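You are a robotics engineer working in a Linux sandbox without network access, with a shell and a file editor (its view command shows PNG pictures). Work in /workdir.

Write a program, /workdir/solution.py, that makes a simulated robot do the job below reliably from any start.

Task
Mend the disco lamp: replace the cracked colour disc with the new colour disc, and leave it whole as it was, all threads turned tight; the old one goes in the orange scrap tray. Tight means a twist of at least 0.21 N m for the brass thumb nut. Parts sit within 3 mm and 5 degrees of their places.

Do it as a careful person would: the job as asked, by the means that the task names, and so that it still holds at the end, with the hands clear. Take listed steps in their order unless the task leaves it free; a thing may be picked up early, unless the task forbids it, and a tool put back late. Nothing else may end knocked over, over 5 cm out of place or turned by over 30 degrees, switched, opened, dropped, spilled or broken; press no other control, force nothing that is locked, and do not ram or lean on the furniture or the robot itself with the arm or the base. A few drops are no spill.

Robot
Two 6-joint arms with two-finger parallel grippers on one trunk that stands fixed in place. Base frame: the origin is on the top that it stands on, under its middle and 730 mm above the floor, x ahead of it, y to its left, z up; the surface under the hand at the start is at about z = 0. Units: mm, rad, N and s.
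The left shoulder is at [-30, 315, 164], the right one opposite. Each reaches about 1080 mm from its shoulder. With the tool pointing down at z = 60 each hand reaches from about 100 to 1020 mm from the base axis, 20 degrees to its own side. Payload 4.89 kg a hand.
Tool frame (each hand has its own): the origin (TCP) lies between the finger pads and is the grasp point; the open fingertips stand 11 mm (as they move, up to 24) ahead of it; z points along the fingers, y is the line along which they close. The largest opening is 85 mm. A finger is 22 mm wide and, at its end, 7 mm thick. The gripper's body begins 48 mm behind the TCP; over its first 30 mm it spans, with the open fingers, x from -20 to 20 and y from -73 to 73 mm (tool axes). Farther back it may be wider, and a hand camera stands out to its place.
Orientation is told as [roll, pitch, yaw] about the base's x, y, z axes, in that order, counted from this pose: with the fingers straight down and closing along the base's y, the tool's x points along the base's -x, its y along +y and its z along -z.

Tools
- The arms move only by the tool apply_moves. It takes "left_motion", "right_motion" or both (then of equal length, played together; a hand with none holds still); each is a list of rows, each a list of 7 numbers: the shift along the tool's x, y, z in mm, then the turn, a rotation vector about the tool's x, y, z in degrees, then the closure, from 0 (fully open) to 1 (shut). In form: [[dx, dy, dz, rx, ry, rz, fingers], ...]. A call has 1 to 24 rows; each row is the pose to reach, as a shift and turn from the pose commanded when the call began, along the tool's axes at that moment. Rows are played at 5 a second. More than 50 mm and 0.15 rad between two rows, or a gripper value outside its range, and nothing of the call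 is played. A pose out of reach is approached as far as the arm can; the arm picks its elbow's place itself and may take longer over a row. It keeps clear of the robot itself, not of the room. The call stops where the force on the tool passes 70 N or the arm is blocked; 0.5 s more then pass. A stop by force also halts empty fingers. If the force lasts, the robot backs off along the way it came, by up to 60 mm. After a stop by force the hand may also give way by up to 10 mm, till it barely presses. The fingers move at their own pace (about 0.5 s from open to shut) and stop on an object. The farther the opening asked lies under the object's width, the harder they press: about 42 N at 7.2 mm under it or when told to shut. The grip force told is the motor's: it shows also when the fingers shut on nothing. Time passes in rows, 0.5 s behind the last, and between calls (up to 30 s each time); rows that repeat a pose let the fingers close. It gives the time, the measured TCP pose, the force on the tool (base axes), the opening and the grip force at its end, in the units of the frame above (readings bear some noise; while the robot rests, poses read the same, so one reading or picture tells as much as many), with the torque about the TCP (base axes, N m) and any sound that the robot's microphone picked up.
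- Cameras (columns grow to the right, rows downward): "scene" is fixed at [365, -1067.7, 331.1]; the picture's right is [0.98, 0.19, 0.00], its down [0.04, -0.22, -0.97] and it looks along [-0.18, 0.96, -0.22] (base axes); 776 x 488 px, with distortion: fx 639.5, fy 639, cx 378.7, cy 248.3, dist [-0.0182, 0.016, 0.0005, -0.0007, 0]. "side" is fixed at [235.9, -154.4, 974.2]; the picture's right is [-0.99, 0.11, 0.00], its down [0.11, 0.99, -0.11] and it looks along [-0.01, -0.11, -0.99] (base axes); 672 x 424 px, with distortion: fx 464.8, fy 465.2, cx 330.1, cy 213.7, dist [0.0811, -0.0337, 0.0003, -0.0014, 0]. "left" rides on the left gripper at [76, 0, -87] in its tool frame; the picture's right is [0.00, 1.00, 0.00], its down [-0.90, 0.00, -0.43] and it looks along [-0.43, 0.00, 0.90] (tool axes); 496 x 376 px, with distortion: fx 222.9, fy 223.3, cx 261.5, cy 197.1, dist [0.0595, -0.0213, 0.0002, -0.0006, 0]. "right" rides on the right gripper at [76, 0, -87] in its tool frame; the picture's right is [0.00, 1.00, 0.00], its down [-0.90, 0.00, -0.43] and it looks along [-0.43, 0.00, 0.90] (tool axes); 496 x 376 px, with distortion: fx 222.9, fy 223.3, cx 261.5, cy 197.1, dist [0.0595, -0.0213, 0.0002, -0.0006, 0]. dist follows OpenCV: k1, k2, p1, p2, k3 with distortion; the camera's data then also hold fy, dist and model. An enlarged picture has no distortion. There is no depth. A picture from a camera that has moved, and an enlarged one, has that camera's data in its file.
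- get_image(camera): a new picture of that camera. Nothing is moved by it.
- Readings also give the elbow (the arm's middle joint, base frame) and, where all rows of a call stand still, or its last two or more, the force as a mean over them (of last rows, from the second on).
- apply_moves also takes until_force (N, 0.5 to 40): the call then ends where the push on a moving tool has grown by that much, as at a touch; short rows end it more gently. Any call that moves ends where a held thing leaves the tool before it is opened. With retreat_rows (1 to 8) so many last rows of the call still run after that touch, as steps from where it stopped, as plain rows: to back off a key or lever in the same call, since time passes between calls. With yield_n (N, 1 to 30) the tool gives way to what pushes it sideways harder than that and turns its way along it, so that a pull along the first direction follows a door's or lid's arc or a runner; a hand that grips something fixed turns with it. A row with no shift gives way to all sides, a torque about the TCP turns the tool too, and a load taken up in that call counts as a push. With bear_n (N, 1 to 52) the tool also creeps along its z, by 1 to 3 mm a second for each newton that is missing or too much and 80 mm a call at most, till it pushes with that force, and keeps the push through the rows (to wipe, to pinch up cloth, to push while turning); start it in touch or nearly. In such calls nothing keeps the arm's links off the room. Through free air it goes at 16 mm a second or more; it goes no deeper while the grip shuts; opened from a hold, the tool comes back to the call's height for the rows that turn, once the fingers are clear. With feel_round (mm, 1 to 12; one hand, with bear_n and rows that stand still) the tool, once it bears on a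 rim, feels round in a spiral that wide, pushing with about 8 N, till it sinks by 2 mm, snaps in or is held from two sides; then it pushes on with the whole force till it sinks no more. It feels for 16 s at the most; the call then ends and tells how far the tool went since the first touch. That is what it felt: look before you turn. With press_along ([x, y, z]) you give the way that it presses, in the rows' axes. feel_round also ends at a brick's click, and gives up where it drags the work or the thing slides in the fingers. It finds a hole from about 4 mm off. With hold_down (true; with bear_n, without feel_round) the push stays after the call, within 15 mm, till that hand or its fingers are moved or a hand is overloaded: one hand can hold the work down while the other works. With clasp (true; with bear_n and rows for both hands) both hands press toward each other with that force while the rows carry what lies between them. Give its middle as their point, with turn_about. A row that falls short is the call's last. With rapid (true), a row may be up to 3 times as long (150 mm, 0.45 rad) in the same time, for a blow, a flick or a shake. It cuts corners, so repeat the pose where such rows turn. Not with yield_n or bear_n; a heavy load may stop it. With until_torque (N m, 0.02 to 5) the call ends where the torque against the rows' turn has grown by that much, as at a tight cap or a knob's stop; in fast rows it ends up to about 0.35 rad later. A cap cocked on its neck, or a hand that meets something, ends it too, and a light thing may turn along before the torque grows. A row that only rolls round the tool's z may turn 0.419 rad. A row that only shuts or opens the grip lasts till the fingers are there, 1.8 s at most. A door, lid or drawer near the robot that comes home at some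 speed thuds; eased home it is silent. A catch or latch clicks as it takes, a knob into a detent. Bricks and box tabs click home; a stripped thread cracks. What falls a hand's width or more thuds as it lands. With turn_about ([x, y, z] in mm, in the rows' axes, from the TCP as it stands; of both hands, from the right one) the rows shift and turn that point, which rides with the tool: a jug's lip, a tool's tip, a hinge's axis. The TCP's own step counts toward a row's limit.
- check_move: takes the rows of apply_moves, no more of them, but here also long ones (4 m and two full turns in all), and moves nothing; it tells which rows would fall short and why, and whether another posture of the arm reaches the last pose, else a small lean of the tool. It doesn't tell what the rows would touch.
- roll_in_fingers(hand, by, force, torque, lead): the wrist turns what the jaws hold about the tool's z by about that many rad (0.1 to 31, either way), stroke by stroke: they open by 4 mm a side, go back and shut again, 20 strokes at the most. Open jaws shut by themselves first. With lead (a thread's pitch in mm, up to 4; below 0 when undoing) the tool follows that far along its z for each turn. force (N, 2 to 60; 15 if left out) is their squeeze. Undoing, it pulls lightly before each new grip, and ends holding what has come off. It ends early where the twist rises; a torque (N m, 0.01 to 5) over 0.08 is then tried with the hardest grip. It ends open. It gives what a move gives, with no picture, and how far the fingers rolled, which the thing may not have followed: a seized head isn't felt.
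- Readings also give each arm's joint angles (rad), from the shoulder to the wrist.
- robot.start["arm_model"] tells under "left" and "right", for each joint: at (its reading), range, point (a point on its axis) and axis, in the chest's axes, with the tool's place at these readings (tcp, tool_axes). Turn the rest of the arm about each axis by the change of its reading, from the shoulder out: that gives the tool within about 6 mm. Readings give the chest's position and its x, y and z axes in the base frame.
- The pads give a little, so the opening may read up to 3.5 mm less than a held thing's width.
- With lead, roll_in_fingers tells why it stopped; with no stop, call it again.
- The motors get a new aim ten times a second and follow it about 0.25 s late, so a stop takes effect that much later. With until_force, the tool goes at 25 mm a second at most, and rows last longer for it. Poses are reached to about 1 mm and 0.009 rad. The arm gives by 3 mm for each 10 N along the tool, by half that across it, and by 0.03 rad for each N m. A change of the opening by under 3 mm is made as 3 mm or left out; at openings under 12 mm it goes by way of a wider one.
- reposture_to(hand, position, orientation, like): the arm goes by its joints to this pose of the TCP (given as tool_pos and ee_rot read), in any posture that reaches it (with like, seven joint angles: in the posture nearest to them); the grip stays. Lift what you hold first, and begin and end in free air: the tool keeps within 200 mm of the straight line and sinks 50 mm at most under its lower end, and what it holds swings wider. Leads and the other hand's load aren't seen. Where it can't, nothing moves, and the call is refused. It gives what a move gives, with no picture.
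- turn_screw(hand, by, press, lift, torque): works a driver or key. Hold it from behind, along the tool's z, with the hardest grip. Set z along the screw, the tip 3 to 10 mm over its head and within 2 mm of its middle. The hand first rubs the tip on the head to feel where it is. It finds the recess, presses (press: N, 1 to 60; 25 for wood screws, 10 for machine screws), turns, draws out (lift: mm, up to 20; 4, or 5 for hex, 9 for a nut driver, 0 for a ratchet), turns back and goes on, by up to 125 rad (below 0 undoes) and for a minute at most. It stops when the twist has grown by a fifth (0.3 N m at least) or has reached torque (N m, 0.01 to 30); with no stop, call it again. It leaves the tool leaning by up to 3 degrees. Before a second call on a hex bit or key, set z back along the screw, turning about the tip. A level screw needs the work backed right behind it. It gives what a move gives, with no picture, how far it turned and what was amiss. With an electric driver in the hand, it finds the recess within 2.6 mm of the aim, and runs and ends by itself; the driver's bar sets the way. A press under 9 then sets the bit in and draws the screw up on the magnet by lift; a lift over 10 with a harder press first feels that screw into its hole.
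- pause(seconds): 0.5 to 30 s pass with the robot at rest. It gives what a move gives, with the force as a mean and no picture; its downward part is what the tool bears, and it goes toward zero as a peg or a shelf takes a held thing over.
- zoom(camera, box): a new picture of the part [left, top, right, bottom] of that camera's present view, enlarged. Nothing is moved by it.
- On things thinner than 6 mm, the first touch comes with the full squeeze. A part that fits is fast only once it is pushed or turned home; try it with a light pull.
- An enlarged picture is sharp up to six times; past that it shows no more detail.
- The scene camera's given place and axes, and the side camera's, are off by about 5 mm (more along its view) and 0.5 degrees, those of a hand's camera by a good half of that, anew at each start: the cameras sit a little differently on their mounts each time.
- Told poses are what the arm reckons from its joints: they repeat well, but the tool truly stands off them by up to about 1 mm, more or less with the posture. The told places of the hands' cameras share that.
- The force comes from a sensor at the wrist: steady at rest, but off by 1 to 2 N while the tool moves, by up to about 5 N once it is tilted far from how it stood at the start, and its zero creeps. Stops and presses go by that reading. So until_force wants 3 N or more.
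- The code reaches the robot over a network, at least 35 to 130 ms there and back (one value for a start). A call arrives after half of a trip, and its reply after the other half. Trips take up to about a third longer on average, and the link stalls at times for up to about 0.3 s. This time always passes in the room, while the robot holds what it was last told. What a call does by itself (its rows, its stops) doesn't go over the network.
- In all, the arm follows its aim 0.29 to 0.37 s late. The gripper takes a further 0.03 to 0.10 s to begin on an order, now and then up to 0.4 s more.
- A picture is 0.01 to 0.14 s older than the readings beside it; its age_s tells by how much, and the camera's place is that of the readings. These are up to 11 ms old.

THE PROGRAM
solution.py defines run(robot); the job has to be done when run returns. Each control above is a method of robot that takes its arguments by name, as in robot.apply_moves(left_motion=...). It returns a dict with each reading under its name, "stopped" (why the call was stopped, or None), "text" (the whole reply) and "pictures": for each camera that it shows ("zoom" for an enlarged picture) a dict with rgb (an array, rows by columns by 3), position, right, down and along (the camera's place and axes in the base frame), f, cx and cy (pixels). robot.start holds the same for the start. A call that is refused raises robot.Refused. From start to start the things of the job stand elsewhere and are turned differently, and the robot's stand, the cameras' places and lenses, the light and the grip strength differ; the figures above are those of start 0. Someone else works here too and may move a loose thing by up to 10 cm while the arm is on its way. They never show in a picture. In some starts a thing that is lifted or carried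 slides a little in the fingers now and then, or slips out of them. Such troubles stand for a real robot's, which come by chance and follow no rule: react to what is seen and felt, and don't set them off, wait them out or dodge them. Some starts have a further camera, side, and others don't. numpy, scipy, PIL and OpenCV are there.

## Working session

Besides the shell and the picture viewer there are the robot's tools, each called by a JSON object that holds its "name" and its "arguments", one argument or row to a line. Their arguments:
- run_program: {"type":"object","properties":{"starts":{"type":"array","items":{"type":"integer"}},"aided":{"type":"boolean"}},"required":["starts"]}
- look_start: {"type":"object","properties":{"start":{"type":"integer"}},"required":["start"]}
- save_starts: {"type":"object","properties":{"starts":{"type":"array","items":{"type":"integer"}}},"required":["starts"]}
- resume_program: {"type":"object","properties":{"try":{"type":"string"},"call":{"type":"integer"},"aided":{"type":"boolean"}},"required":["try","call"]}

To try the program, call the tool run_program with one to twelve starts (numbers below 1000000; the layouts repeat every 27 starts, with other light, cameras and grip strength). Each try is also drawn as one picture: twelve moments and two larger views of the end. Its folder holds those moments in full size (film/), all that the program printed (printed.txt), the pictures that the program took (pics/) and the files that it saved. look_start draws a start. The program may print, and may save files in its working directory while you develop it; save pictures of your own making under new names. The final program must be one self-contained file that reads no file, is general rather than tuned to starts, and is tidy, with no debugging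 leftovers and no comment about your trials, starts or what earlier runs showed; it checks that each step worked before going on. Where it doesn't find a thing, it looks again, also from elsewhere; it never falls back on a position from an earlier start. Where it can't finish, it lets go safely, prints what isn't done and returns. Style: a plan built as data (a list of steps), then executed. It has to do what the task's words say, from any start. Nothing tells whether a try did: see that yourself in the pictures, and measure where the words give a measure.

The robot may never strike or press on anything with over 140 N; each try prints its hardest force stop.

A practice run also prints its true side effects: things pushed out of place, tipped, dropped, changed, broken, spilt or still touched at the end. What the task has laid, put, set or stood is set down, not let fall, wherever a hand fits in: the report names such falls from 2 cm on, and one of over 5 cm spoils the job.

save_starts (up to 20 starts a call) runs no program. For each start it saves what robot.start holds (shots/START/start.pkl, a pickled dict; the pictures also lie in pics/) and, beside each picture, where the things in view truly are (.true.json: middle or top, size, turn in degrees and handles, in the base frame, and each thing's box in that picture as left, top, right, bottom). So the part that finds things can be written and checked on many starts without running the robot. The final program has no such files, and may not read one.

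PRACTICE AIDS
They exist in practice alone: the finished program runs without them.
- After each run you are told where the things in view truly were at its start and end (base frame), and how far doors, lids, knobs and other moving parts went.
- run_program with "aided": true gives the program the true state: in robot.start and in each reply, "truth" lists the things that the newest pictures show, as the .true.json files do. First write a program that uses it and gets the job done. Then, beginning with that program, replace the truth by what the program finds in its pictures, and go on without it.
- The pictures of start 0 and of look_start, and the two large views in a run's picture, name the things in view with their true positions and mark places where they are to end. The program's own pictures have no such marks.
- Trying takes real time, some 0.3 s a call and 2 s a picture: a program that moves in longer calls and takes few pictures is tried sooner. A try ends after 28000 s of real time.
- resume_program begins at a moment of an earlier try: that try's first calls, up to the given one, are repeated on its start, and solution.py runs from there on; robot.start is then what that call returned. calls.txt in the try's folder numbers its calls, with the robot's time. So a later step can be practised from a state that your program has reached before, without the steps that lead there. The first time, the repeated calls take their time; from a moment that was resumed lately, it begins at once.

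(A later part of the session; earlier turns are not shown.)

```bash
cd /workdir; ls; ls dev; wc -l dev/part1.py dev/part2.py; cat build.sh; cat dev/part1.py
```

```text
build.sh
dev
last.sh
lm.py
montage.py
pics
runs
shots
show.py
solution.py
start0
tools_summary.py
discfits.pkl
discs.pkl
e1.py
e2.py
e3.py
e4.py
e5.py
e6.py
e7.py
e8.py
e9.py
ed.py
hook.py
keys.py
lib.py
lib2.py
part1.py
part1_v1.py
part1_v2.py
part2.py
part2_v1.py
part2_v2.py
polar.pkl
rings.py
see.py
sol.py
t1.py
t10.py
t11.py
t12.py
t13.py
t14.py
t15.py
t16.py
t17.py
t18.py
t19.py
t2.py
t3.py
t4.py
t5.py
t6.py
t7.py
t8.py
t9.py
vis0.py
x1.py
x2.py
x3.py
  425 dev/part1.py
  800 dev/part2.py
 1225 total
#!/bin/bash
# build.sh [dev]
cd /workdir; cat dev/part1.py dev/part2.py > dev/sol.py
if [ "$1" = dev ]; then cat dev/sol.py dev/hook.py $2 > solution.py; else cp dev/sol.py solution.py; fi
python3 -c "import ast,sys; ast.parse(open('solution.py').read())" && wc -l solution.py
"""Mends the disco lamp: takes it apart down to the cracked disc, scraps that and builds it up with the new one.

Lengths are in mm and angles in degrees. The lamp's own frame has its origin on the table under the spindle,
x through the two studs and y away from the robot.
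"""
from collections import namedtuple
from contextlib import suppress
from dataclasses import dataclass, field
from functools import cached_property
from itertools import product

import cv2
import numpy as np
from scipy.optimize import least_squares
from scipy.spatial.transform import Rotation

PLAN = [
    ("find_lamp",),
    ("calibrate",),
    ("find", "new disc"),
    ("unscrew", "right nut"),
    ("set_aside", "right nut"),
    ("unscrew", "left nut"),
    ("set_aside", "left nut"),
    ("set_aside", "guard"),
    ("set_aside", "dome"),
    ("set_aside", "cap"),
    ("scrap", "cracked disc"),
    ("fit", "new disc"),
    ("fit", "cap"),
    ("fit", "dome"),
    ("fit", "guard"),
    ("fit", "left nut"),
    ("tighten", "left nut"),
    ("fit", "right nut"),
    ("tighten", "right nut"),
    ("check_scrap", "cracked disc"),
    ("inspect",),
]
TRIES = 6

UP = np.array([0.0, 0.0, 1.0])
DOWN = np.diag([-1.0, 1.0, -1.0])       # the tool's axes at roll, pitch and yaw 0
ALL, NEAR = (0, 360), (-60, 60)


@dataclass(frozen=True)
class Kind:
    """A sort of part. Its heights count from its top, which is the face that the camera measures."""

    rings: tuple        # its round edges: radius, depth under the top, arc that shows (0 is the camera's side)
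    pieces: tuple       # its cylinders and bores, the widest first: radius, depths of the upper and the lower end
    bulk: tuple         # its blocks, the widest first: half length, half width, rounding, height
    foot: float         # depth of its foot
    seat: float         # height of its top on the whole lamp
    grip: float         # height of the TCP when it is held
    opening: float      # opening that passes over it
    squeeze: float      # opening asked to hold it
    width: float        # opening read while it is held
    hood: tuple = ()    # its clear cylinders, which bear it but do not show
    oval: float = 0     # share by which the grip narrows it
    proud: float = 0    # how far over its seat it rests before it is screwed down
    press: float = 0    # force (N) that snaps it home


NUT = Kind(rings=((3.33, 0, ALL), (13.2, 0, ALL)),
           pieces=((13.5, 0, 12), (8, 12, 18), (3.33, 0, 18)), bulk=((0, 0, 14, 0),),
           foot=18, seat=83, grip=14, opening=37, squeeze=18, width=27, proud=6)
GUARD = Kind(rings=((4, 0, ALL),),
             pieces=(), bulk=((86, 46, 0, 0), (7, 46, 0, 74)),
             foot=4, seat=65, grip=82, opening=32, squeeze=0, width=14)
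DOME = Kind(rings=((36, 0, ALL), (26.6, 0, ALL)),
            pieces=((36, 0, 7.2), (26.6, 0, 7.2)), hood=((28, -30, 0), (15, -52, 0)),
            bulk=((0, 0, 36, 0), (0, 0, 30, 55)),
            foot=7.2, seat=61.2, grip=25, opening=82, squeeze=50, width=56.5, oval=0.032)
CAP = Kind(rings=((6, 0, ALL), (7.5, 1.55, ALL), (7.5, 16, NEAR)),
           pieces=((7.5, 1.55, 16), (6, 0, 8), (3.2, 8, 16)), bulk=((0, 0, 8, 0),),
           foot=16, seat=96.8, grip=11, opening=30, squeeze=0, width=15, press=20)
DISC = Kind(rings=((3.4, 0, ALL), (9, 0, ALL), (22.25, 14.8, ALL)),
            pieces=((23.5, 14.85, 18), (9, 0, 14.85), (3.4, 0, 18)), bulk=((0, 0, 24, 0),),
            foot=18, seat=80.3, grip=12, opening=30, squeeze=0, width=17.4)

STUD_RINGS = ((2, 0, ALL),)
STUD_X, STUD_TOP, SPINDLE_TOP = 68, 77, 91
HOUSING, TRAY, BOARD = (95, 55, 54), (55, 55, 31), (280, 120, 9)    # half length, half width, height
TRAY_FLOOR = 13
TRUNK = 130         # nothing is searched for this near to the robot's axis
PLATE = GUARD.bulk[0][:2]

# Each part's kind, its x on the lamp, and where beside the lamp it is best set aside.
PARTS = {
    "right nut": (NUT, STUD_X, (195, 125)),
    "left nut": (NUT, -STUD_X, (-150, 140)),
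    "guard": (GUARD, 0, (-20, 116)),
    "dome": (DOME, 0, (122, 118)),
    "cap": (CAP, 0, (250, 125)),
    "cracked disc": (DISC, 0, (-220, 130)),
    "new disc": (DISC, 0, (-160, 80)),
}

HOVER = 60          # height over a grip from which the hand looks, and at which a lifted part is free
PINCH = 18          # how far ahead of the TCP the pads hold a part
SEEN, KNOWN, CLEAR = 0.42, 0.66, 0.85   # shares of its edges that show a part: where expected, elsewhere, exactly
FALLEN = 0.58       # share of its outline that shows a toppled part
TOPPLED = 14        # tilt from which a part has to be stood up
FULL = 85           # the largest opening
STROKE = 166        # the wrist rolls this far to either side
LEAN = 36           # the hand leans this far at most
PITCH = 1.0
TRAVEL = PITCH * 2 * STROKE / 360       # how far a nut goes in one stroke
TIGHT = 0.38        # twist (N m) to which the nuts are turned, safely over the 0.21 asked


class Mishap(Exception):
    """A step did not work."""


# Geometry

def unit(v):
    return np.asarray(v, float) / np.linalg.norm(v)


def about(axis, degrees):
    return Rotation.from_euler(axis, degrees, degrees=True).as_matrix()


def swing(a, b):
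    """The least rotation that takes direction a to direction b."""
    n = np.cross(a, b)
    size = np.linalg.norm(n)
    return Rotation.from_rotvec(n / max(size, 1e-12) * np.arctan2(size, a @ b)).as_matrix()


def angle(a, b):
    return np.degrees(np.arctan2(np.linalg.norm(np.cross(a, b)), a @ b))


def apart(a, b):
    """The distance seen from above."""
    return np.linalg.norm((a - b)[..., :2], axis=-1)


def heading(v):
    return np.degrees(np.arctan2(v[1], v[0]))


def facing(yaw):
    """The tool's axes when it points down at a thing with this yaw and closes along that thing's x."""
    return about("z", yaw + 90) @ DOWN


def grid(middle, axes, half, step):
    """A square of points about middle, along the first two of the axes."""
    line = np.arange(-round(half / step), round(half / step) + 1) * step
    return middle + line[None, :, None] * axes[:, 0] + line[:, None, None] * axes[:, 1]


def distinct(points, gap):
    """The points that lie more than gap from all before them."""
    return [point for i, point in enumerate(points) if all(apart(point, other) > gap for other in points[:i])]


def between(start, end, step):
    """Evenly spaced poses (position, axes) that lead from start to end."""
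    turn = Rotation.from_matrix(start[1].T @ end[1]).as_rotvec()
    count = max(1, int(np.ceil(max(np.linalg.norm(end[0] - start[0]) / step, np.linalg.norm(turn) / 0.14))))
    return [(start[0] + share * (end[0] - start[0]), start[1] @ Rotation.from_rotvec(share * turn).as_matrix())
            for share in np.arange(1, count + 1) / count]


@dataclass
class Block:
    """An upright box with rounded corners, placed by the middle of its top."""

    top: np.ndarray
    yaw: float
    half: tuple
    rounding: float = 0

    def at(self, x, y, z):
        """A point given from the table under the block's middle."""
        return self.top * [1, 1, 0] + about("z", self.yaw) @ [x, y, z]

    def outside(self, points):
        """How far the points lie outside it, seen from above; below 0 inside."""
        over = abs(((points - self.top) @ about("z", self.yaw))[..., :2]) - self.half
        return np.linalg.norm(np.maximum(over, 0), axis=-1) + np.minimum(over.max(-1), 0) - self.rounding


def headroom(points, blocks, margin):
    """The least height of the points over the blocks that they come within margin of."""
    return min((np.min(points[block.outside(points) < margin, 2] - block.top[2], initial=np.inf)
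                for block in blocks), default=np.inf)


# Seeing

Fit = namedtuple("Fit", "top axis share")


class View:
    """A picture with its camera; fix is the camera's mounting error (shift and turn)."""

    def __init__(self, picture, fix=np.zeros(6)):
        self.picture = picture
        self.focal = np.array([picture["f"], picture.get("fy", picture["f"])])
        self.middle = np.array([picture["cx"], picture["cy"]])
        self.dist = picture.get("dist", [0] * 5)
        axes = Rotation.from_matrix(np.column_stack([picture[k] for k in ("right", "down", "along")]))
        self.place = picture["position"] + axes.apply(fix[:3])
        self.axes = (axes * Rotation.from_rotvec(fix[3:])).as_matrix()

    def scale(self, point):
        """Pixels to a mm at the point."""
        return self.focal[0] / max((point - self.place) @ self.axes[:, 2], 1)

    def pixel(self, points):
        q = (points - self.place) @ self.axes
        x, y = (np.clip(q[..., i] / np.maximum(q[..., 2], 1e-3), -1.6, 1.6) for i in (0, 1))
        k1, k2, p1, p2, k3 = self.dist
        r = x * x + y * y
        grow = 1 + r * (k1 + r * (k2 + r * k3))
        bent = [x * grow + 2 * p1 * x * y + p2 * (r + 2 * x * x), y * grow + p1 * (r + 2 * y * y) + 2 * p2 * x * y]
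        return np.stack(bent, -1) * self.focal + self.middle

    def sample(self, image, points, border=cv2.BORDER_REPLICATE):
        return cv2.remap(image, self.pixel(points).astype(np.float32), None, cv2.INTER_LINEAR, borderMode=border)

    @cached_property
    def tones(self):
        """The picture on a scale that shows edges in shade as well as in light."""
        return cv2.GaussianBlur(np.log(self.picture["rgb"].astype(np.float32) + 25), (0, 0), 1.0)

    def colour(self, name):
        """How much, from 0 to 1, each pixel has a colour."""
        rgb = cv2.GaussianBlur(self.picture["rgb"].astype(np.float32) / 255, (0, 0), 0.7)
        hue, strength, light = cv2.split(cv2.cvtColor(rgb, cv2.COLOR_RGB2HSV))
        if name == "lamp":
            return np.maximum(np.clip((0.7 - light) / 0.3, 0, 1), self.colour("purple"))
        middle, spread, full = {"purple": (270, 25, 0.3), "orange": (25, 18, 0.65), "wood": (40, 35, 0.15)}[name]
        near = np.exp(-(((hue - middle + 180) % 360 - 180) / spread) ** 2)
        return near * np.clip(strength / full, 0, 1) ** 2 * np.clip(light / 0.3, 0, 1)


def find_block(views, colour, layers, middle, reach, yaws, step=2):
    """Where level rectangles (half length, half width, height) stand out best in a colour: block and contrast."""
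    rim = 12
    size = np.hypot(*layers[0][:2]) + 2 * rim
    patch, n = grid(np.zeros(3), np.eye(3), size, step), round(size / step)
    score = 0
    for length, width, height in layers:
        points = grid(middle * [1, 1, 0] + height * UP, np.eye(3), reach + n * step, step)
        flat = sum(view.sample(view.colour(colour), points, cv2.BORDER_CONSTANT) for view in views)
        maps = []
        for yaw in yaws:
            outside = Block(np.zeros(3), yaw, (length, width)).outside(patch)
            inside, around = (outside < 0) & (outside > -3 * rim), (outside >= 0) & (outside < rim)
            maps.append(cv2.filter2D(flat, -1, inside / inside.sum() - around / around.sum())[n:-n, n:-n])
        score = score + np.array(maps) / len(layers)
    k, i, j = np.unravel_index(score.argmax(), score.shape)
    return Block(points[n + i, n + j] * [1, 1, 0] + layers[0][2] * UP, yaws[k], layers[0][:2]), score.max()


def roughness(image):
    return np.linalg.norm(cv2.morphologyEx(image, cv2.MORPH_GRADIENT, np.ones((3, 3))), axis=2)


def spokes(view, top, axis, arc):
    """Directions round the axis, over an arc counted from the camera's side."""
    side = unit(np.cross(axis, view.place - top))
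    angles = np.radians(np.arange(arc[0] + 2.5, arc[1], 5))[:, None]
    return np.cos(angles) * np.cross(side, axis) + np.sin(angles) * side


def slopes(view, points):
    """The picture laid on a grid of points, as the products xx, xy and yy of its slopes."""
    flat = cv2.GaussianBlur(view.sample(view.tones, points), (0, 0), 1.0)
    gx, gy = cv2.Sobel(flat, -1, 1, 0), cv2.Sobel(flat, -1, 0, 1)
    return np.array([gx * gx, gx * gy, gy * gy]).sum(3)


def edge_score(xx, xy, yy, x, y):
    """How clearly, from 0 to 1, an edge runs across the direction (x, y)."""
    across = np.sqrt(abs(xx * x * x + 2 * xy * x * y + yy * y * y))
    along = np.sqrt(abs(xx + yy - across * across))
    return np.maximum(across - along, 0) / (across + 0.3)


def ring_scores(view, rings, top, axis, reach, step, warp=np.eye(3)):
    """Places within reach of top, and how well the picture's edges follow the rings at each."""
    axes, n = swing(UP, axis), round(reach / step)
    score = np.zeros((2 * n + 1, 2 * n + 1))
    for radius, under, arc in rings:
        flat = slopes(view, grid(top - under * axis, warp @ axes, reach + radius + 2 * step, step))
        for x, y, _ in spokes(view, top, axis, arc)[::2] @ axes:
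            i, j = (flat.shape[1] // 2 - n + round(radius * d / step) for d in (y, x))
            score += edge_score(*flat[:, i:i + 2 * n + 1, j:j + 2 * n + 1], x, y)
    return grid(top, warp @ axes, reach, step).reshape(-1, 3), score.ravel()


def fit_rings(view, rings, top, axis, loose, warp):
    """Draw coaxial rings onto the edges next to them; if loose, their height and tilt give as well."""
    axes, scale = swing(UP, axis), view.scale(top)
    ways = [spokes(view, top, axis, arc) for _, _, arc in rings]
    shape = np.vstack([radius * way @ warp - under * axis for (radius, under, _), way in zip(rings, ways)])
    tangents = np.cross(axis, np.vstack(ways))
    near = max(0.18, 0.8 / scale)

    def pose(x):
        tilt = Rotation.from_rotvec(axes[:, :2] @ x[3:] * 4 * loose, degrees=True)
        return top + axes @ (x[:3] * [1, 1, 3 * loose]), tilt.as_matrix()

    def outline(x, shift=0):
        place, turn = pose(x)
        return view.pixel(place + (shape + shift) @ turn.T)

    def misses(x):
        return clear * np.sum((outline(x) - edges) * normal, axis=1) / scale

    x = np.zeros(5)
    for span in (0.8, 0.6, 0.5, 0.4, 0.3):
        at = outline(x)
        normal = (outline(x, 0.1 * tangents) - at)[:, ::-1] * [1, -1]
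        normal /= np.linalg.norm(normal, axis=1, keepdims=True) + 1e-9
        offsets = np.linspace(-1, 1, 41) * max(span * scale, 3)
        line = at[:, None] + offsets[:, None] * normal[:, None]
        ahead, behind = (cv2.remap(view.tones, (line + s * normal[:, None]).astype(np.float32), None, cv2.INTER_CUBIC,
                                   borderMode=cv2.BORDER_REPLICATE) for s in (1, -1))
        slope = np.linalg.norm(ahead - behind, axis=2)
        best = slope.argmax(1)
        edges = at + offsets[best, None] * normal
        clear = (best > 0) & (best < 40) & (slope.max(1) > 0.02)
        x = least_squares(lambda x: np.r_[misses(x), x[2:] * near], x, loss="cauchy", f_scale=max(near, span / 4)).x
    place, turn = pose(x)
    met = np.split(clear & (abs(misses(x)) < near), np.cumsum([len(way) for way in ways])[:-1])
    return Fit(place, turn @ axis, 1 / np.mean([1 / max(ring.mean(), 0.01) for ring in met]))


def find_rings(view, rings, guesses, reach, warp=np.eye(3)):
    """The best fit within reach of a guess (top, axis). With a single guess, its height and tilt are kept."""
    hits = []
    for top, axis in guesses:
        places, score = ring_scores(view, rings, top, axis, reach, min(0.4, rings[0][0] / 10), warp)
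        hits.append((score.max(), places[score.argmax()], axis))
    hits.sort(key=lambda hit: -hit[0])
    fits = [fit_rings(view, rings, top, axis, len(guesses) > 1, warp) for _, top, axis in hits[:4]]
    return max(fits, key=lambda fit: fit.share)


def measure(view, rings, top, axis, others, reach, warp=np.eye(3)):
    """Fit rings at the height and tilt expected, unless the picture speaks for those of another guess."""
    kept = find_rings(view, rings, [(top, axis)], reach, warp)
    if kept.share >= CLEAR:
        return kept
    free = find_rings(view, rings, others, reach, warp)
    if kept.share >= free.share or (np.linalg.norm(free.top - kept.top) < 1.5 and angle(free.axis, kept.axis) < 2):
        return kept._replace(share=max(kept.share, free.share))
    return free


def change_scores(view, earlier, top, size, reach):
    """Places within reach of top, and how much it looks as if a thing of a size had come there since earlier."""
    places = grid(top, np.eye(3), reach, 2)
    now, before = (v.sample(v.tones, places) for v in (view, earlier))
    change = now - before - np.median(now - before, axis=(0, 1))
    score = np.linalg.norm(change, axis=2) + roughness(now) - roughness(before)
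    return places.reshape(-1, 3), cv2.GaussianBlur(score, (0, 0), size / 3).ravel()


def lying(kind, ground, axis):
    """The top of a round part that lies on a point of the ground with its axis at any tilt."""
    drop = max(radius * np.hypot(*axis[:2]) + depth * axis[2]
               for radius, *ends in kind.pieces + kind.hood for depth in ends)
    return ground + kind.foot / 2 * axis * [1, 1, 0] + drop * UP


def contour(pieces, eye):
    """The short strokes (start, end) of a round part's rims and flanks that show from a point in its own frame."""
    lines = []
    for radius, upper, lower in pieces:
        turns = np.linspace(0, 2 * np.pi, int(12 + 2 * radius))
        rim = radius * np.c_[np.cos(turns), np.sin(turns), 0 * turns]
        flank, depths = radius * unit(np.cross(eye, UP)), np.linspace(upper, lower, int((lower - upper) / 2) + 2)
        lines += [rim - upper * UP, rim - lower * UP] + [side * flank - depths[:, None] * UP for side in (1, -1)]
    strokes = np.concatenate([np.stack([line[:-1], line[1:]], 1) for line in lines])
    rays = strokes.mean(1)[:, None] + np.geomspace(0.5, 4 * pieces[0][0], 24)[:, None] * unit(eye)
    out, depth = np.hypot(rays[..., 0], rays[..., 1]), -rays[..., 2]
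    hidden = [(out < radius - 0.3) & (depth > upper + 0.1) & (depth < lower - 0.1) for radius, upper, lower in pieces]
    return strokes[~np.any(hidden, axis=(0, 2))]


def find_fallen(views, kind, ground):
    """How a round part lies, at whatever tilt, near a point on the ground."""
    size = kind.pieces[0][0]
    middle, reach, step = ground + 0.8 * size * UP, 8 + 0.6 * size, 0.35 + size / 60
    n, half = round(reach / step), round((reach + 2.2 * size + 12) / step)
    ways = np.arange(12) * np.pi / 12
    windows = []
    for view in views:
        flat = slopes(view, grid(middle, np.eye(3), half * step, step))
        maps = [cv2.blur(cv2.dilate(edge_score(*flat, np.cos(way), np.sin(way)), None), (3, 3)) for way in ways]
        windows.append(np.lib.stride_tricks.sliding_window_view(np.array(maps), (2 * n + 1, 2 * n + 1), (1, 2)))

    def trial(tilt, turn, rise):
        axes = about("yz", [tilt, turn])
        axis = axes[:, 2]
        top = lying(kind, ground + rise * UP, axis)
        met = total = 0
        for view, window in zip(views, windows):
            rays = top + contour(kind.pieces, (view.place - top) @ axes) @ axes.T - view.place
            flat = (view.place - middle + rays * (middle - view.place)[2] / rays[..., 2:])[..., :2] / step
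            (dx, dy), (j, i) = (flat[:, 1] - flat[:, 0]).T, np.rint(flat.mean(1)).astype(int).T + half - n
            way = np.rint(np.arctan2(dx, -dy) / ways[1]).astype(int) % 12
            met = met + np.tensordot(np.hypot(dx, dy), window[way, i, j], 1)
            total += np.hypot(dx, dy).sum()
        i, j = np.unravel_index(met.argmax(), met.shape)
        fit = Fit(top + step * np.r_[j - n, i - n, 0], axis, met.max() / total)
        return met.max() - 0.3 * total, fit, np.array([tilt, turn, rise])

    rough = [trial(tilt, turn, rise) for rise in (0, 6) for tilt in range(0, 181, 15)
             for turn in np.linspace(0, 360, round(24 * np.sin(np.radians(tilt))) or 1, endpoint=False)]
    rough.sort(key=lambda hit: -hit[0])
    fine = [trial(*lie + change) for *_, lie in rough[:6] for change in product((-5, 0, 5), (-6, 0, 6), (-2, 0, 2))]
    return max(fine, key=lambda hit: hit[0])[1]
```

```bash
cd /workdir; sed -n 1,420p dev/part2.py
```

```text
# Moving

class Arm:
    """One arm with its camera. A pose is (position, axes); aim is the pose commanded, from which rows count."""

    def __init__(self, robot, hand):
        self.robot, self.hand, self.reply = robot, hand, robot.start
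        self.base = np.array(robot.start["arm_model"][hand]["point"][0])
        self.aim = self.first_pose = self.pose()
        self.first_picture = robot.start["pictures"][hand]
        self.fix = np.zeros(6)
        self.opening = FULL

    def read(self, name):
        return self.reply[f"{self.hand}_{name}"]

    def pose(self):
        return np.array(self.read("tool_pos")), about("xyz", np.degrees(self.read("ee_rot"))) @ DOWN

    def wrist(self):
        """The last joint's angle, counted like a roll about the tool's z."""
        return np.degrees(self.read("joint angles")[-1]) * (1 if self.hand == "right" else -1)

    def look(self, point=None, half=0):
        """A picture from the hand: of all that it sees, or enlarged to reach half mm round a point."""
        if point is None:
            return View(self.robot.get_image(camera=self.hand)["pictures"][self.hand], self.fix)
        (position, axes), (first_position, first_axes) = self.pose(), self.first_pose
        point = first_position + first_axes @ axes.T @ (point - position)
        view = View(self.first_picture, self.fix)
        size = np.array(view.picture["rgb"].shape[1::-1]) - 1
        corner = size * min(half * view.scale(point) / size[1], 0.495)
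        middle = np.clip(view.pixel(point), corner + 0.1, size - corner)
        box = np.r_[middle - corner, middle + corner].tolist()
        return View(self.robot.zoom(camera=self.hand, box=box)["pictures"]["zoom"], self.fix)

    def rows(self, poses):
        position, axes = self.aim
        return [np.r_[axes.T @ (p - position), Rotation.from_matrix(axes.T @ a).as_rotvec(degrees=True)]
                for p, a in poses]

    def motion(self, rows):
        return {f"{self.hand}_motion": [[*map(float, row), float(1 - self.opening / FULL)] for row in rows]}

    def reaches(self, *poses):
        return "every row is in reach" in self.robot.check_move(**self.motion(self.rows(poses)))["text"]

    def play(self, rows, **limit):
        """Play rows; tell whether they ran to their end rather than to the limit given."""
        self.reply = self.robot.apply_moves(**self.motion(rows), **limit)
        (position, axes), stopped = self.aim, self.reply["stopped"]
        shift = axes @ rows[-1][:3]
        if not stopped and "out of reach" not in self.reply["text"]:
            self.aim = position + shift, axes @ Rotation.from_rotvec(rows[-1][3:], degrees=True).as_matrix()
            return True
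        if stopped and "row's line" in stopped:
            self.aim = position + unit(shift) * ((self.pose()[0] - position) @ unit(shift)), axes
        else:
            self.aim = self.pose()
        if not stopped or "asked" not in stopped:
            raise Mishap(stopped or "the place is out of reach")
        return False

    def go(self, *poses, step=48, **limit):
        path = [pose for start, end in zip((self.aim, *poses), poses) for pose in between(start, end, step)]
        return all(self.play(self.rows(path[i:i + 24]), **limit) for i in range(0, len(path), 24))

    def shift(self, by, **options):
        return self.go((self.aim[0] + by, self.aim[1]), **options)

    def settle(self):
        """In free air, draw the aim toward the pose read, so that the two cannot drift apart."""
        (position, axes), (read_position, read_axes) = self.aim, self.pose()
        turn = Rotation.from_matrix(axes.T @ read_axes).as_rotvec()
        self.aim = position + 0.35 * (read_position - position), axes @ Rotation.from_rotvec(0.35 * turn).as_matrix()

    def set_opening(self, opening):
        self.opening = min(opening, FULL)
        self.play([np.zeros(6)])

    def roll(self, degrees, opening=None, advance=0, rate=23.7, **limit):
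        """Take an opening, then roll about the tool's z at rate degrees a row while advancing along it."""
        first = [] if opening in (None, self.opening) else [np.zeros(6)]
        self.opening = self.opening if opening is None else opening
        calls = int(abs(degrees) // (22 * rate)) + 1
        count = int(abs(degrees) / calls // rate) + 1
        rows = [np.array([0, 0, advance, 0, 0, degrees]) * k / count / calls for k in range(1, count + 1)]
        return all(self.play(rows if call else first + rows, **limit) for call in range(calls))

    def roll_to(self, wrist, opening=None, **options):
        return self.roll(wrist - self.wrist(), opening, **options)

    def stand_by(self):
        """Go up and out of the way, in front of the arm's own base."""
        place = np.array([self.base[0] + 360, self.base[1] + 30 * np.sign(self.base[1]), 430])
        self.go((np.r_[self.aim[0][:2], place[2]], self.aim[1]), (place, DOWN))

    def outline(self):
        """Points on the underside of the fingers, knuckles, body, camera and wrist, in the tool's frame."""
        side = self.opening / 2
        slabs = ((-11, 11, side + 7, 24), (-15, 15, side + 24, -12), (-20, 20, side + 32, -48), (20, 100, 30, -65),
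                 (-45, 45, 45, -80), (-50, 50, 50, -140), (-110, 110, 110, -200))
        return np.array([(x, y, z) for low, high, half, z in slabs
                         for x in np.linspace(low, high, 7) for y in np.linspace(-half, half, 15)])


# The job

@dataclass
class Part:
    name: str
    kind: Kind
    x: float
    spot: tuple
    fitted: bool = False        # whether it is on its seat
    lost: bool = False          # whether it has to be searched for
    top: np.ndarray = None      # where it was last known to be
    axis: np.ndarray = field(default_factory=UP.copy)
    yaw: float = 0              # the guard's own; for a round part, that under which the hand left it

    def suspect(self, top, yaw):
        """Take it to stand at a place where it has yet to be seen."""
        self.top, self.yaw, self.axis, self.fitted, self.lost = top, yaw, UP, False, True

    def blocks(self):
        return [Block(self.top + height * UP, self.yaw, (length, width), rounding)
                for length, width, rounding, height in self.kind.bulk]


class Job:
    def __init__(self, robot):
        self.robot = robot
        self.arms = [Arm(robot, hand) for hand in ("left", "right")]
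        self.parts = {name: Part(name, *data, fitted=name != "new disc", lost=name == "new disc")
                      for name, data in PARTS.items()}
        self.nuts = [self.parts["right nut"], self.parts["left nut"]]
        self.arm = self.lamp = self.tray = self.board = None
        self.overview = self.earlier = None         # the newest view of the board, and that from before this step
        self.plan_points = self.clutter = None      # the board seen from above, and what is not bare of it
        self.held = self.hold = None                # the part in the hand; its top and axis in the tool's frame
        self.crowded = None                         # a part that the hand could not get at

    # Where things are

    def seat(self, part):
        return self.lamp.at(part.x, 0, part.kind.seat)

    def note(self, part, top, yaw, axis=UP):
        """Note where a part is."""
        part.top, part.yaw, part.axis, part.lost = top, yaw, axis, False
        part.fitted = apart(top, self.seat(part)) < 10 and abs(top[2] - part.kind.seat) < 15

    def place_lamp(self, middle, yaw):
        self.lamp = Block(np.r_[middle[:2], HOUSING[2]], yaw, HOUSING[:2])
        for part in self.parts.values():
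            if part.fitted:
                self.note(part, self.lamp.at(part.x, 0, part.kind.seat if part.top is None else part.top[2]), yaw)

    def blocks(self, but=None):
        """All that is known to stand on the board."""
        pins = ((STUD_X, STUD_TOP), (-STUD_X, STUD_TOP), (0, SPINDLE_TOP))
        blocks = [self.lamp] + [Block(self.lamp.at(x, 0, z), 0, (0, 0), 3) for x, z in pins]
        blocks += [block for part in self.parts.values() if not (part.lost or part is self.held or part is but)
                   for block in part.blocks()]
        if self.tray:
            blocks += [self.tray] + [Block(self.tray.at(x * TRAY[0], y * TRAY[1], TRAY[2]), self.tray.yaw,
                                           (abs(y) * TRAY[0], abs(x) * TRAY[1]), 2)
                                     for x, y in ((1, 0), (-1, 0), (0, 1), (0, -1))]
        return blocks

    def ground(self, point):
        """The point under this one on which a loose part would lie."""
        guard = self.parts["guard"]
        plate = None if guard.lost else guard.blocks()[0]
        levels = ((plate, guard.top[2]), (self.lamp, HOUSING[2]), (self.tray, TRAY_FLOOR), (self.board, BOARD[2]))
        return np.r_[point[:2], max((z for block, z in levels if block and block.outside(point) < 0), default=0)]

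    def occupied(self, points):
        """Whether the points lie in something known that is too narrow to bear a part."""
        return np.any([block.outside(points) < 0 for block in self.blocks() if min(block.half) < 20], axis=0)

    def survey(self, shift=0):
        """Look the whole board over from above: the lamp, the tray and the bare places."""
        self.travel(self.lamp.at(shift, 70, 340), facing(self.lamp.yaw))
        self.overview = self.arm.look()
        view = [self.overview]
        lamp, contrast = find_block(view, "lamp", [HOUSING], self.lamp.top, 130, self.lamp.yaw + np.arange(-45, 46, 3))
        if contrast > 0.3 and (apart(lamp.top, self.lamp.top) > 8 or abs(lamp.yaw - self.lamp.yaw) > 4):
            self.place_lamp(lamp.top, lamp.yaw)
        tray, contrast = find_block(view, "orange", [(*TRAY[:2], 22)], self.lamp.top, 380, np.arange(0, 90, 5), 3)
        if contrast > 0.25:
            self.tray = Block(tray.at(0, 0, TRAY[2]), tray.yaw, tray.half)
        if self.board is None:
            board, contrast = find_block(view, "wood", [BOARD], self.lamp.top, 150,
                                         self.lamp.yaw + np.arange(-30, 31, 1.5), 3)
            if contrast < 0.2:
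                raise Mishap("the board is not seen")
            self.board = board
        self.plan_points = grid(self.board.top, about("z", self.lamp.yaw), 320, 2)
        edges = roughness(self.overview.sample(self.overview.tones, self.plan_points)) > 0.3
        edges &= self.board.outside(self.plan_points) < -10
        self.clutter = cv2.dilate(edges.astype(np.float32), np.ones((7, 7)))

    def free_spot(self, part):
        """The place on the board nearest to a part's own spot that has room for it and the fingers."""
        points, (length, width, rounding, _) = self.plan_points, part.kind.bulk[0]
        gap = np.min([block.outside(points) for block in self.blocks(but=part)], axis=0)
        taken = np.max([self.clutter, self.board.outside(points) > -3, np.clip(1 - gap / 14, 0, 1)], axis=0)
        room = round(max(length + rounding, part.kind.opening / 2 + 10)) | 1, round(width + rounding + 2) | 1
        clash = cv2.dilate(np.float32(gap < 0), np.ones(room[::-1]))
        cost = 3000 * cv2.blur(taken, room) + 1000 * clash + apart(points, self.lamp.at(*part.spot, 0))
        return points.reshape(-1, 3)[cost.argmin()]

    def find_pair(self, models, along):
        """Find two round things (rings, top) that lie as far apart as the studs: their middle, yaw and the camera."""
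        tops = []
        for rings, top in models:
            view = self.arm.look(top, rings[-1][0] + 14)
            fit = find_rings(view, rings, [(top, along)], 9)
            if fit.share < SEEN:
                return None
            tops.append(fit.top)
        return np.mean(tops, axis=0), tops[0] - tops[1], view.place

    def measure_lamp(self, height=150):
        """Fix the lamp's place by its studs, or by the nuts on them, looking past whatever the hand holds."""
        models = [(NUT.rings, nut.top) if nut.fitted else (STUD_RINGS, self.lamp.at(nut.x, 0, STUD_TOP))
                  for nut in self.nuts]
        for x, y, z in ((0, 90, height), (20, 70, height + 30), (-20, 110, height + 50)):
            self.travel(self.lamp.at(x, y, z), self.pose_for(self.lamp.top)[1] if self.held else facing(self.lamp.yaw))
            pair = self.find_pair(models, UP)
            if pair and abs(np.linalg.norm(pair[1][:2]) - 2 * STUD_X) < 1:
                return self.place_lamp(pair[0], heading(pair[1]))
        raise Mishap("the studs are not seen")

    def sight_plate(self, guard):
        """Look for the guard where it should be, and note where it is."""
        plate, contrast = find_block([self.arm.look()], "purple", [(*PLATE, guard.top[2])], guard.top, 12,
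                                     guard.yaw + np.arange(-8, 9), 1)
        if contrast < 0.3:
            return False
        seated = apart(plate.top, self.lamp.top) < 6
        self.note(guard, *((self.seat(guard), self.lamp.yaw) if seated else (plate.top, plate.yaw)))
        return True

    def sight(self, part):
        """Look for a part where it should stand, and note where it is."""
        kind = part.kind
        if kind is GUARD:
            return self.sight_plate(part)
        view = self.arm.look(part.top - 0.3 * kind.foot * UP, kind.bulk[0][2] + 15)
        axes = [UP] + [about("yz", [tilt, turn]) @ UP for tilt, count in ((5, 6), (10, 12))
                       for turn in np.arange(count) * 360 / count]
        others = [(part.top + rise * UP, axis) for rise in (-9, -4, 0, 4, 9) for axis in axes]
        fit = measure(view, kind.rings, part.top, part.axis, others, 11)
        if fit.share < (KNOWN if part.lost else SEEN) or self.mistaken(part, fit.top):
            return False
        self.note(part, fit.top, part.yaw, fit.axis)
        return True

    def mistaken(self, part, top):
        """Whether what is seen at a place is the other part of the same kind."""
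        return any(other.kind is part.kind and apart(other.top, top) < part.kind.bulk[0][2]
                   for other in self.parts.values() if not (other is part or other.lost))

    def sight_fallen(self, part, place):
        """Look from several sides at how a round part would lie at a place."""
        ground, views = self.ground(place), []
        for turn in (90, 30, -30, -90):
            axes = facing(self.lamp.yaw + turn)
            pose = ground * [1, 1, 0] + 55 * axes[:, 0] + 200 * UP, axes
            if self.arm.reaches(pose):
                self.travel(*pose)
                views.append(self.arm.look(ground + 10 * UP, 1.8 * part.kind.pieces[0][0] + 16))
        self.arm.roll_to(0)
        if len(views) < 2:
            return Fit(ground, UP, 0)
        fit = find_fallen(views, part.kind, ground)
        return fit._replace(share=0) if self.mistaken(part, fit.top) else fit

    def approach(self, part):
        """Hover over a part, looking until it is seen right under the hand."""
        for _ in range(3):
            top, axis = part.top, part.axis
            position, axes = self.grasp(part) or (top + part.kind.grip * UP, facing(part.yaw))
            hover = position + HOVER * axis
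            hover[2] += max(10 - headroom(hover + self.arm.outline() @ axes.T, self.blocks(but=part), 3), 0)
            if not self.arm.reaches((hover, axes)):
                return False
            self.travel(hover, axes)
            if not self.sight(part):
                return False
            if apart(top, part.top) < 5 and angle(axis, part.axis) < 4:
                return True
        return False

    def stands_at(self, part, top, yaw):
        """Go and see whether a lost part stands at a place."""
        part.suspect(top, yaw)
        if self.approach(part):
            return True
        part.suspect(top, yaw)
        return False

    def candidates(self, part, middle, reach):
        """The two likeliest places of a lost round part by what has changed, and the two likeliest by its shape."""
        kind, view, changed, shaped = part.kind, self.arm.look(middle, reach), [], []
        for level, on_lamp in ((BOARD[2], False), (self.ground(self.lamp.top)[2], True)):
            top = np.r_[middle[:2], level + kind.foot]
            change = change_scores(self.overview, self.earlier, top - kind.foot / 2 * UP, kind.bulk[0][2], 2 * reach)
            shape = ring_scores(view, kind.rings, top, UP, reach, reach / 170)
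            for hits, (places, score) in ((changed, change), (shaped, shape)):
                score[(self.board.outside(places) > 70) | ((self.lamp.outside(places) < 0) != on_lamp)] = 0
                score[self.occupied(places) | (apart(places, 0) < TRUNK)] = 0
                for _ in range(2):
                    hits.append((score.max(), *places[score.argmax()]))
                    score[apart(places, places[score.argmax()]) < 20 + kind.bulk[0][2]] = 0
        return [[self.ground(np.array(place)) + kind.foot * UP for score, *place in sorted(hits)[:-3:-1] if score > 0]
                for hits in (changed, shaped)]

    def search_round(self, part, middle, reach):
        """Search round a point for a round part, first standing and then toppled."""
        changed, shaped = self.candidates(part, middle, reach)
        if any(self.stands_at(part, top, self.lamp.yaw) for top in distinct(shaped[:1] + changed + shaped[1:], 6)):
            return True
        fits = [self.sight_fallen(part, place) for place in distinct(changed + [middle], 10)]
        for top, axis, share in sorted(fits, key=lambda fit: -fit.share):
            if share >= FALLEN and angle(axis, UP) > TOPPLED:
                self.note(part, top, self.lamp.yaw, axis)
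                return True
            if share >= FALLEN and self.stands_at(part, top, self.lamp.yaw):
                return True
        return False

    def search_plate(self, guard, middle, reach):
        """Search round a point for the guard, on the board and on the lamp."""
        for level, on_lamp in ((BOARD[2] + GUARD.foot, False), (GUARD.seat, True)):
            plate, contrast = find_block([self.overview], "purple", [(*PLATE, level)], middle, reach,
                                         self.lamp.yaw + np.arange(-90, 90, 3))
            if contrast > 0.25 and (self.lamp.outside(plate.top) < 0) == on_lamp:
                if self.stands_at(guard, plate.top, plate.yaw):
                    return True
        return False

    def search(self, part):
        """Search for a part that is not where it was: on its seat, near its last place, then all over the board."""
        search = self.search_plate if part.kind is GUARD else self.search_round
        last, seat = part.top, self.seat(part) + part.kind.proud * UP
        if last is not None and apart(last, seat) < 130 and self.stands_at(part, seat, self.lamp.yaw):
            return
        part.suspect(last, self.lamp.yaw)
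        for shift in (0, -150, 150):
            self.survey(shift)
            if search(part, *((last, 150) if last is not None and not shift else (self.board.top, 320))):
                return
        part.suspect(last, self.lamp.yaw)
        raise Mishap(f"the {part.name} is not found")

    def find(self, part):
        """End hovering, open, over a part that stands upright; if need be, search for it and stand it up."""
        for _ in range(12):
            self.arm.opening = part.kind.opening
            if angle(part.axis, UP) > TOPPLED:
                self.turn_up(part)
            elif not part.lost and self.approach(part):
                return
            else:
                self.search(part)
        raise Mishap(f"the {part.name} does not stand")

    # Carrying

    def holding(self):
        return self.arm.read("width") > self.arm.opening + 3

    def move(self, *poses, **options):
        done = self.arm.go(*poses, **options)
        if self.held and not self.holding():
            raise Mishap(f"the {self.held.name} has left the fingers")
        return done

    def travel(self, position, axes):
        """Go to a pose by a level way that takes the hand and its load over everything."""
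        outline = self.arm.outline()
        if self.held:
            (top, axis), (length, width, rounding, _) = self.hold, self.held.kind.bulk[0]
            spread = grid(np.zeros(3), np.diag([width + rounding, length + rounding, 0]), 1, 0.2).reshape(-1, 3)
            outline = np.vstack([outline, top - self.held.kind.foot * axis + spread @ swing(-UP, axis).T])
        start, end = (self.arm.aim[0] * [1, 1, 0], self.arm.aim[1]), (position * [1, 1, 0], axes)
        points = np.vstack([p + outline @ a.T for p, a in [start, *between(start, end, 10)]])
        room = min(headroom(points, self.blocks(), 12), points[:, 2].min() - TRAY[2])
        height = max(self.arm.aim[0][2], position[2], 12 - room)
        up, over = ((p + height * UP, a) for p, a in (start, end))
        self.move(up, up, over, over, (position, axes))
        self.arm.settle()

    def has_room(self, part, position, axes):
        """Whether the open hand can come down to a pose at a part, in reach and clear of all but what bears it."""
        points = position + self.arm.outline() @ axes.T
        blocks = [block for block in self.blocks(but=part) if block.outside(position + PINCH * axes[:, 2]) > 0]
        beyond = self.board.outside(points) - max(self.board.outside(position), 0)
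        return (headroom(points, blocks, 3) > 2 and all(points[:, 2] + 10 > 2 * (beyond - 35))
                and self.arm.reaches((position + HOVER * UP, axes), (position - 8 * UP, axes)))

    def grasp(self, part):
        """The pose for taking a part that has room: as central, upright and unturned as may be."""
        turns = (0,) if part.kind is GUARD else (0, 30, -30, 60, -60, 90, -90)
        for offset, lean, turn in product((0, 7, -7), (0, 10, 20, 28, -15), turns):
            axes = swing(UP, part.axis) @ facing(part.yaw + turn) @ about("y", lean)
            rise = part.kind.grip - PINCH + 9 * np.sin(np.radians(abs(lean)))
            position = part.top + rise * part.axis + axes @ [offset, 0, -PINCH]
            if self.has_room(part, position, axes):
                return position, axes
        return None

    def turning(self, part, spot):
        """The poses for taking a toppled part by its widest piece and setting it on a spot, as upright as may be."""
        radius, *ends = part.kind.pieces[0]
```

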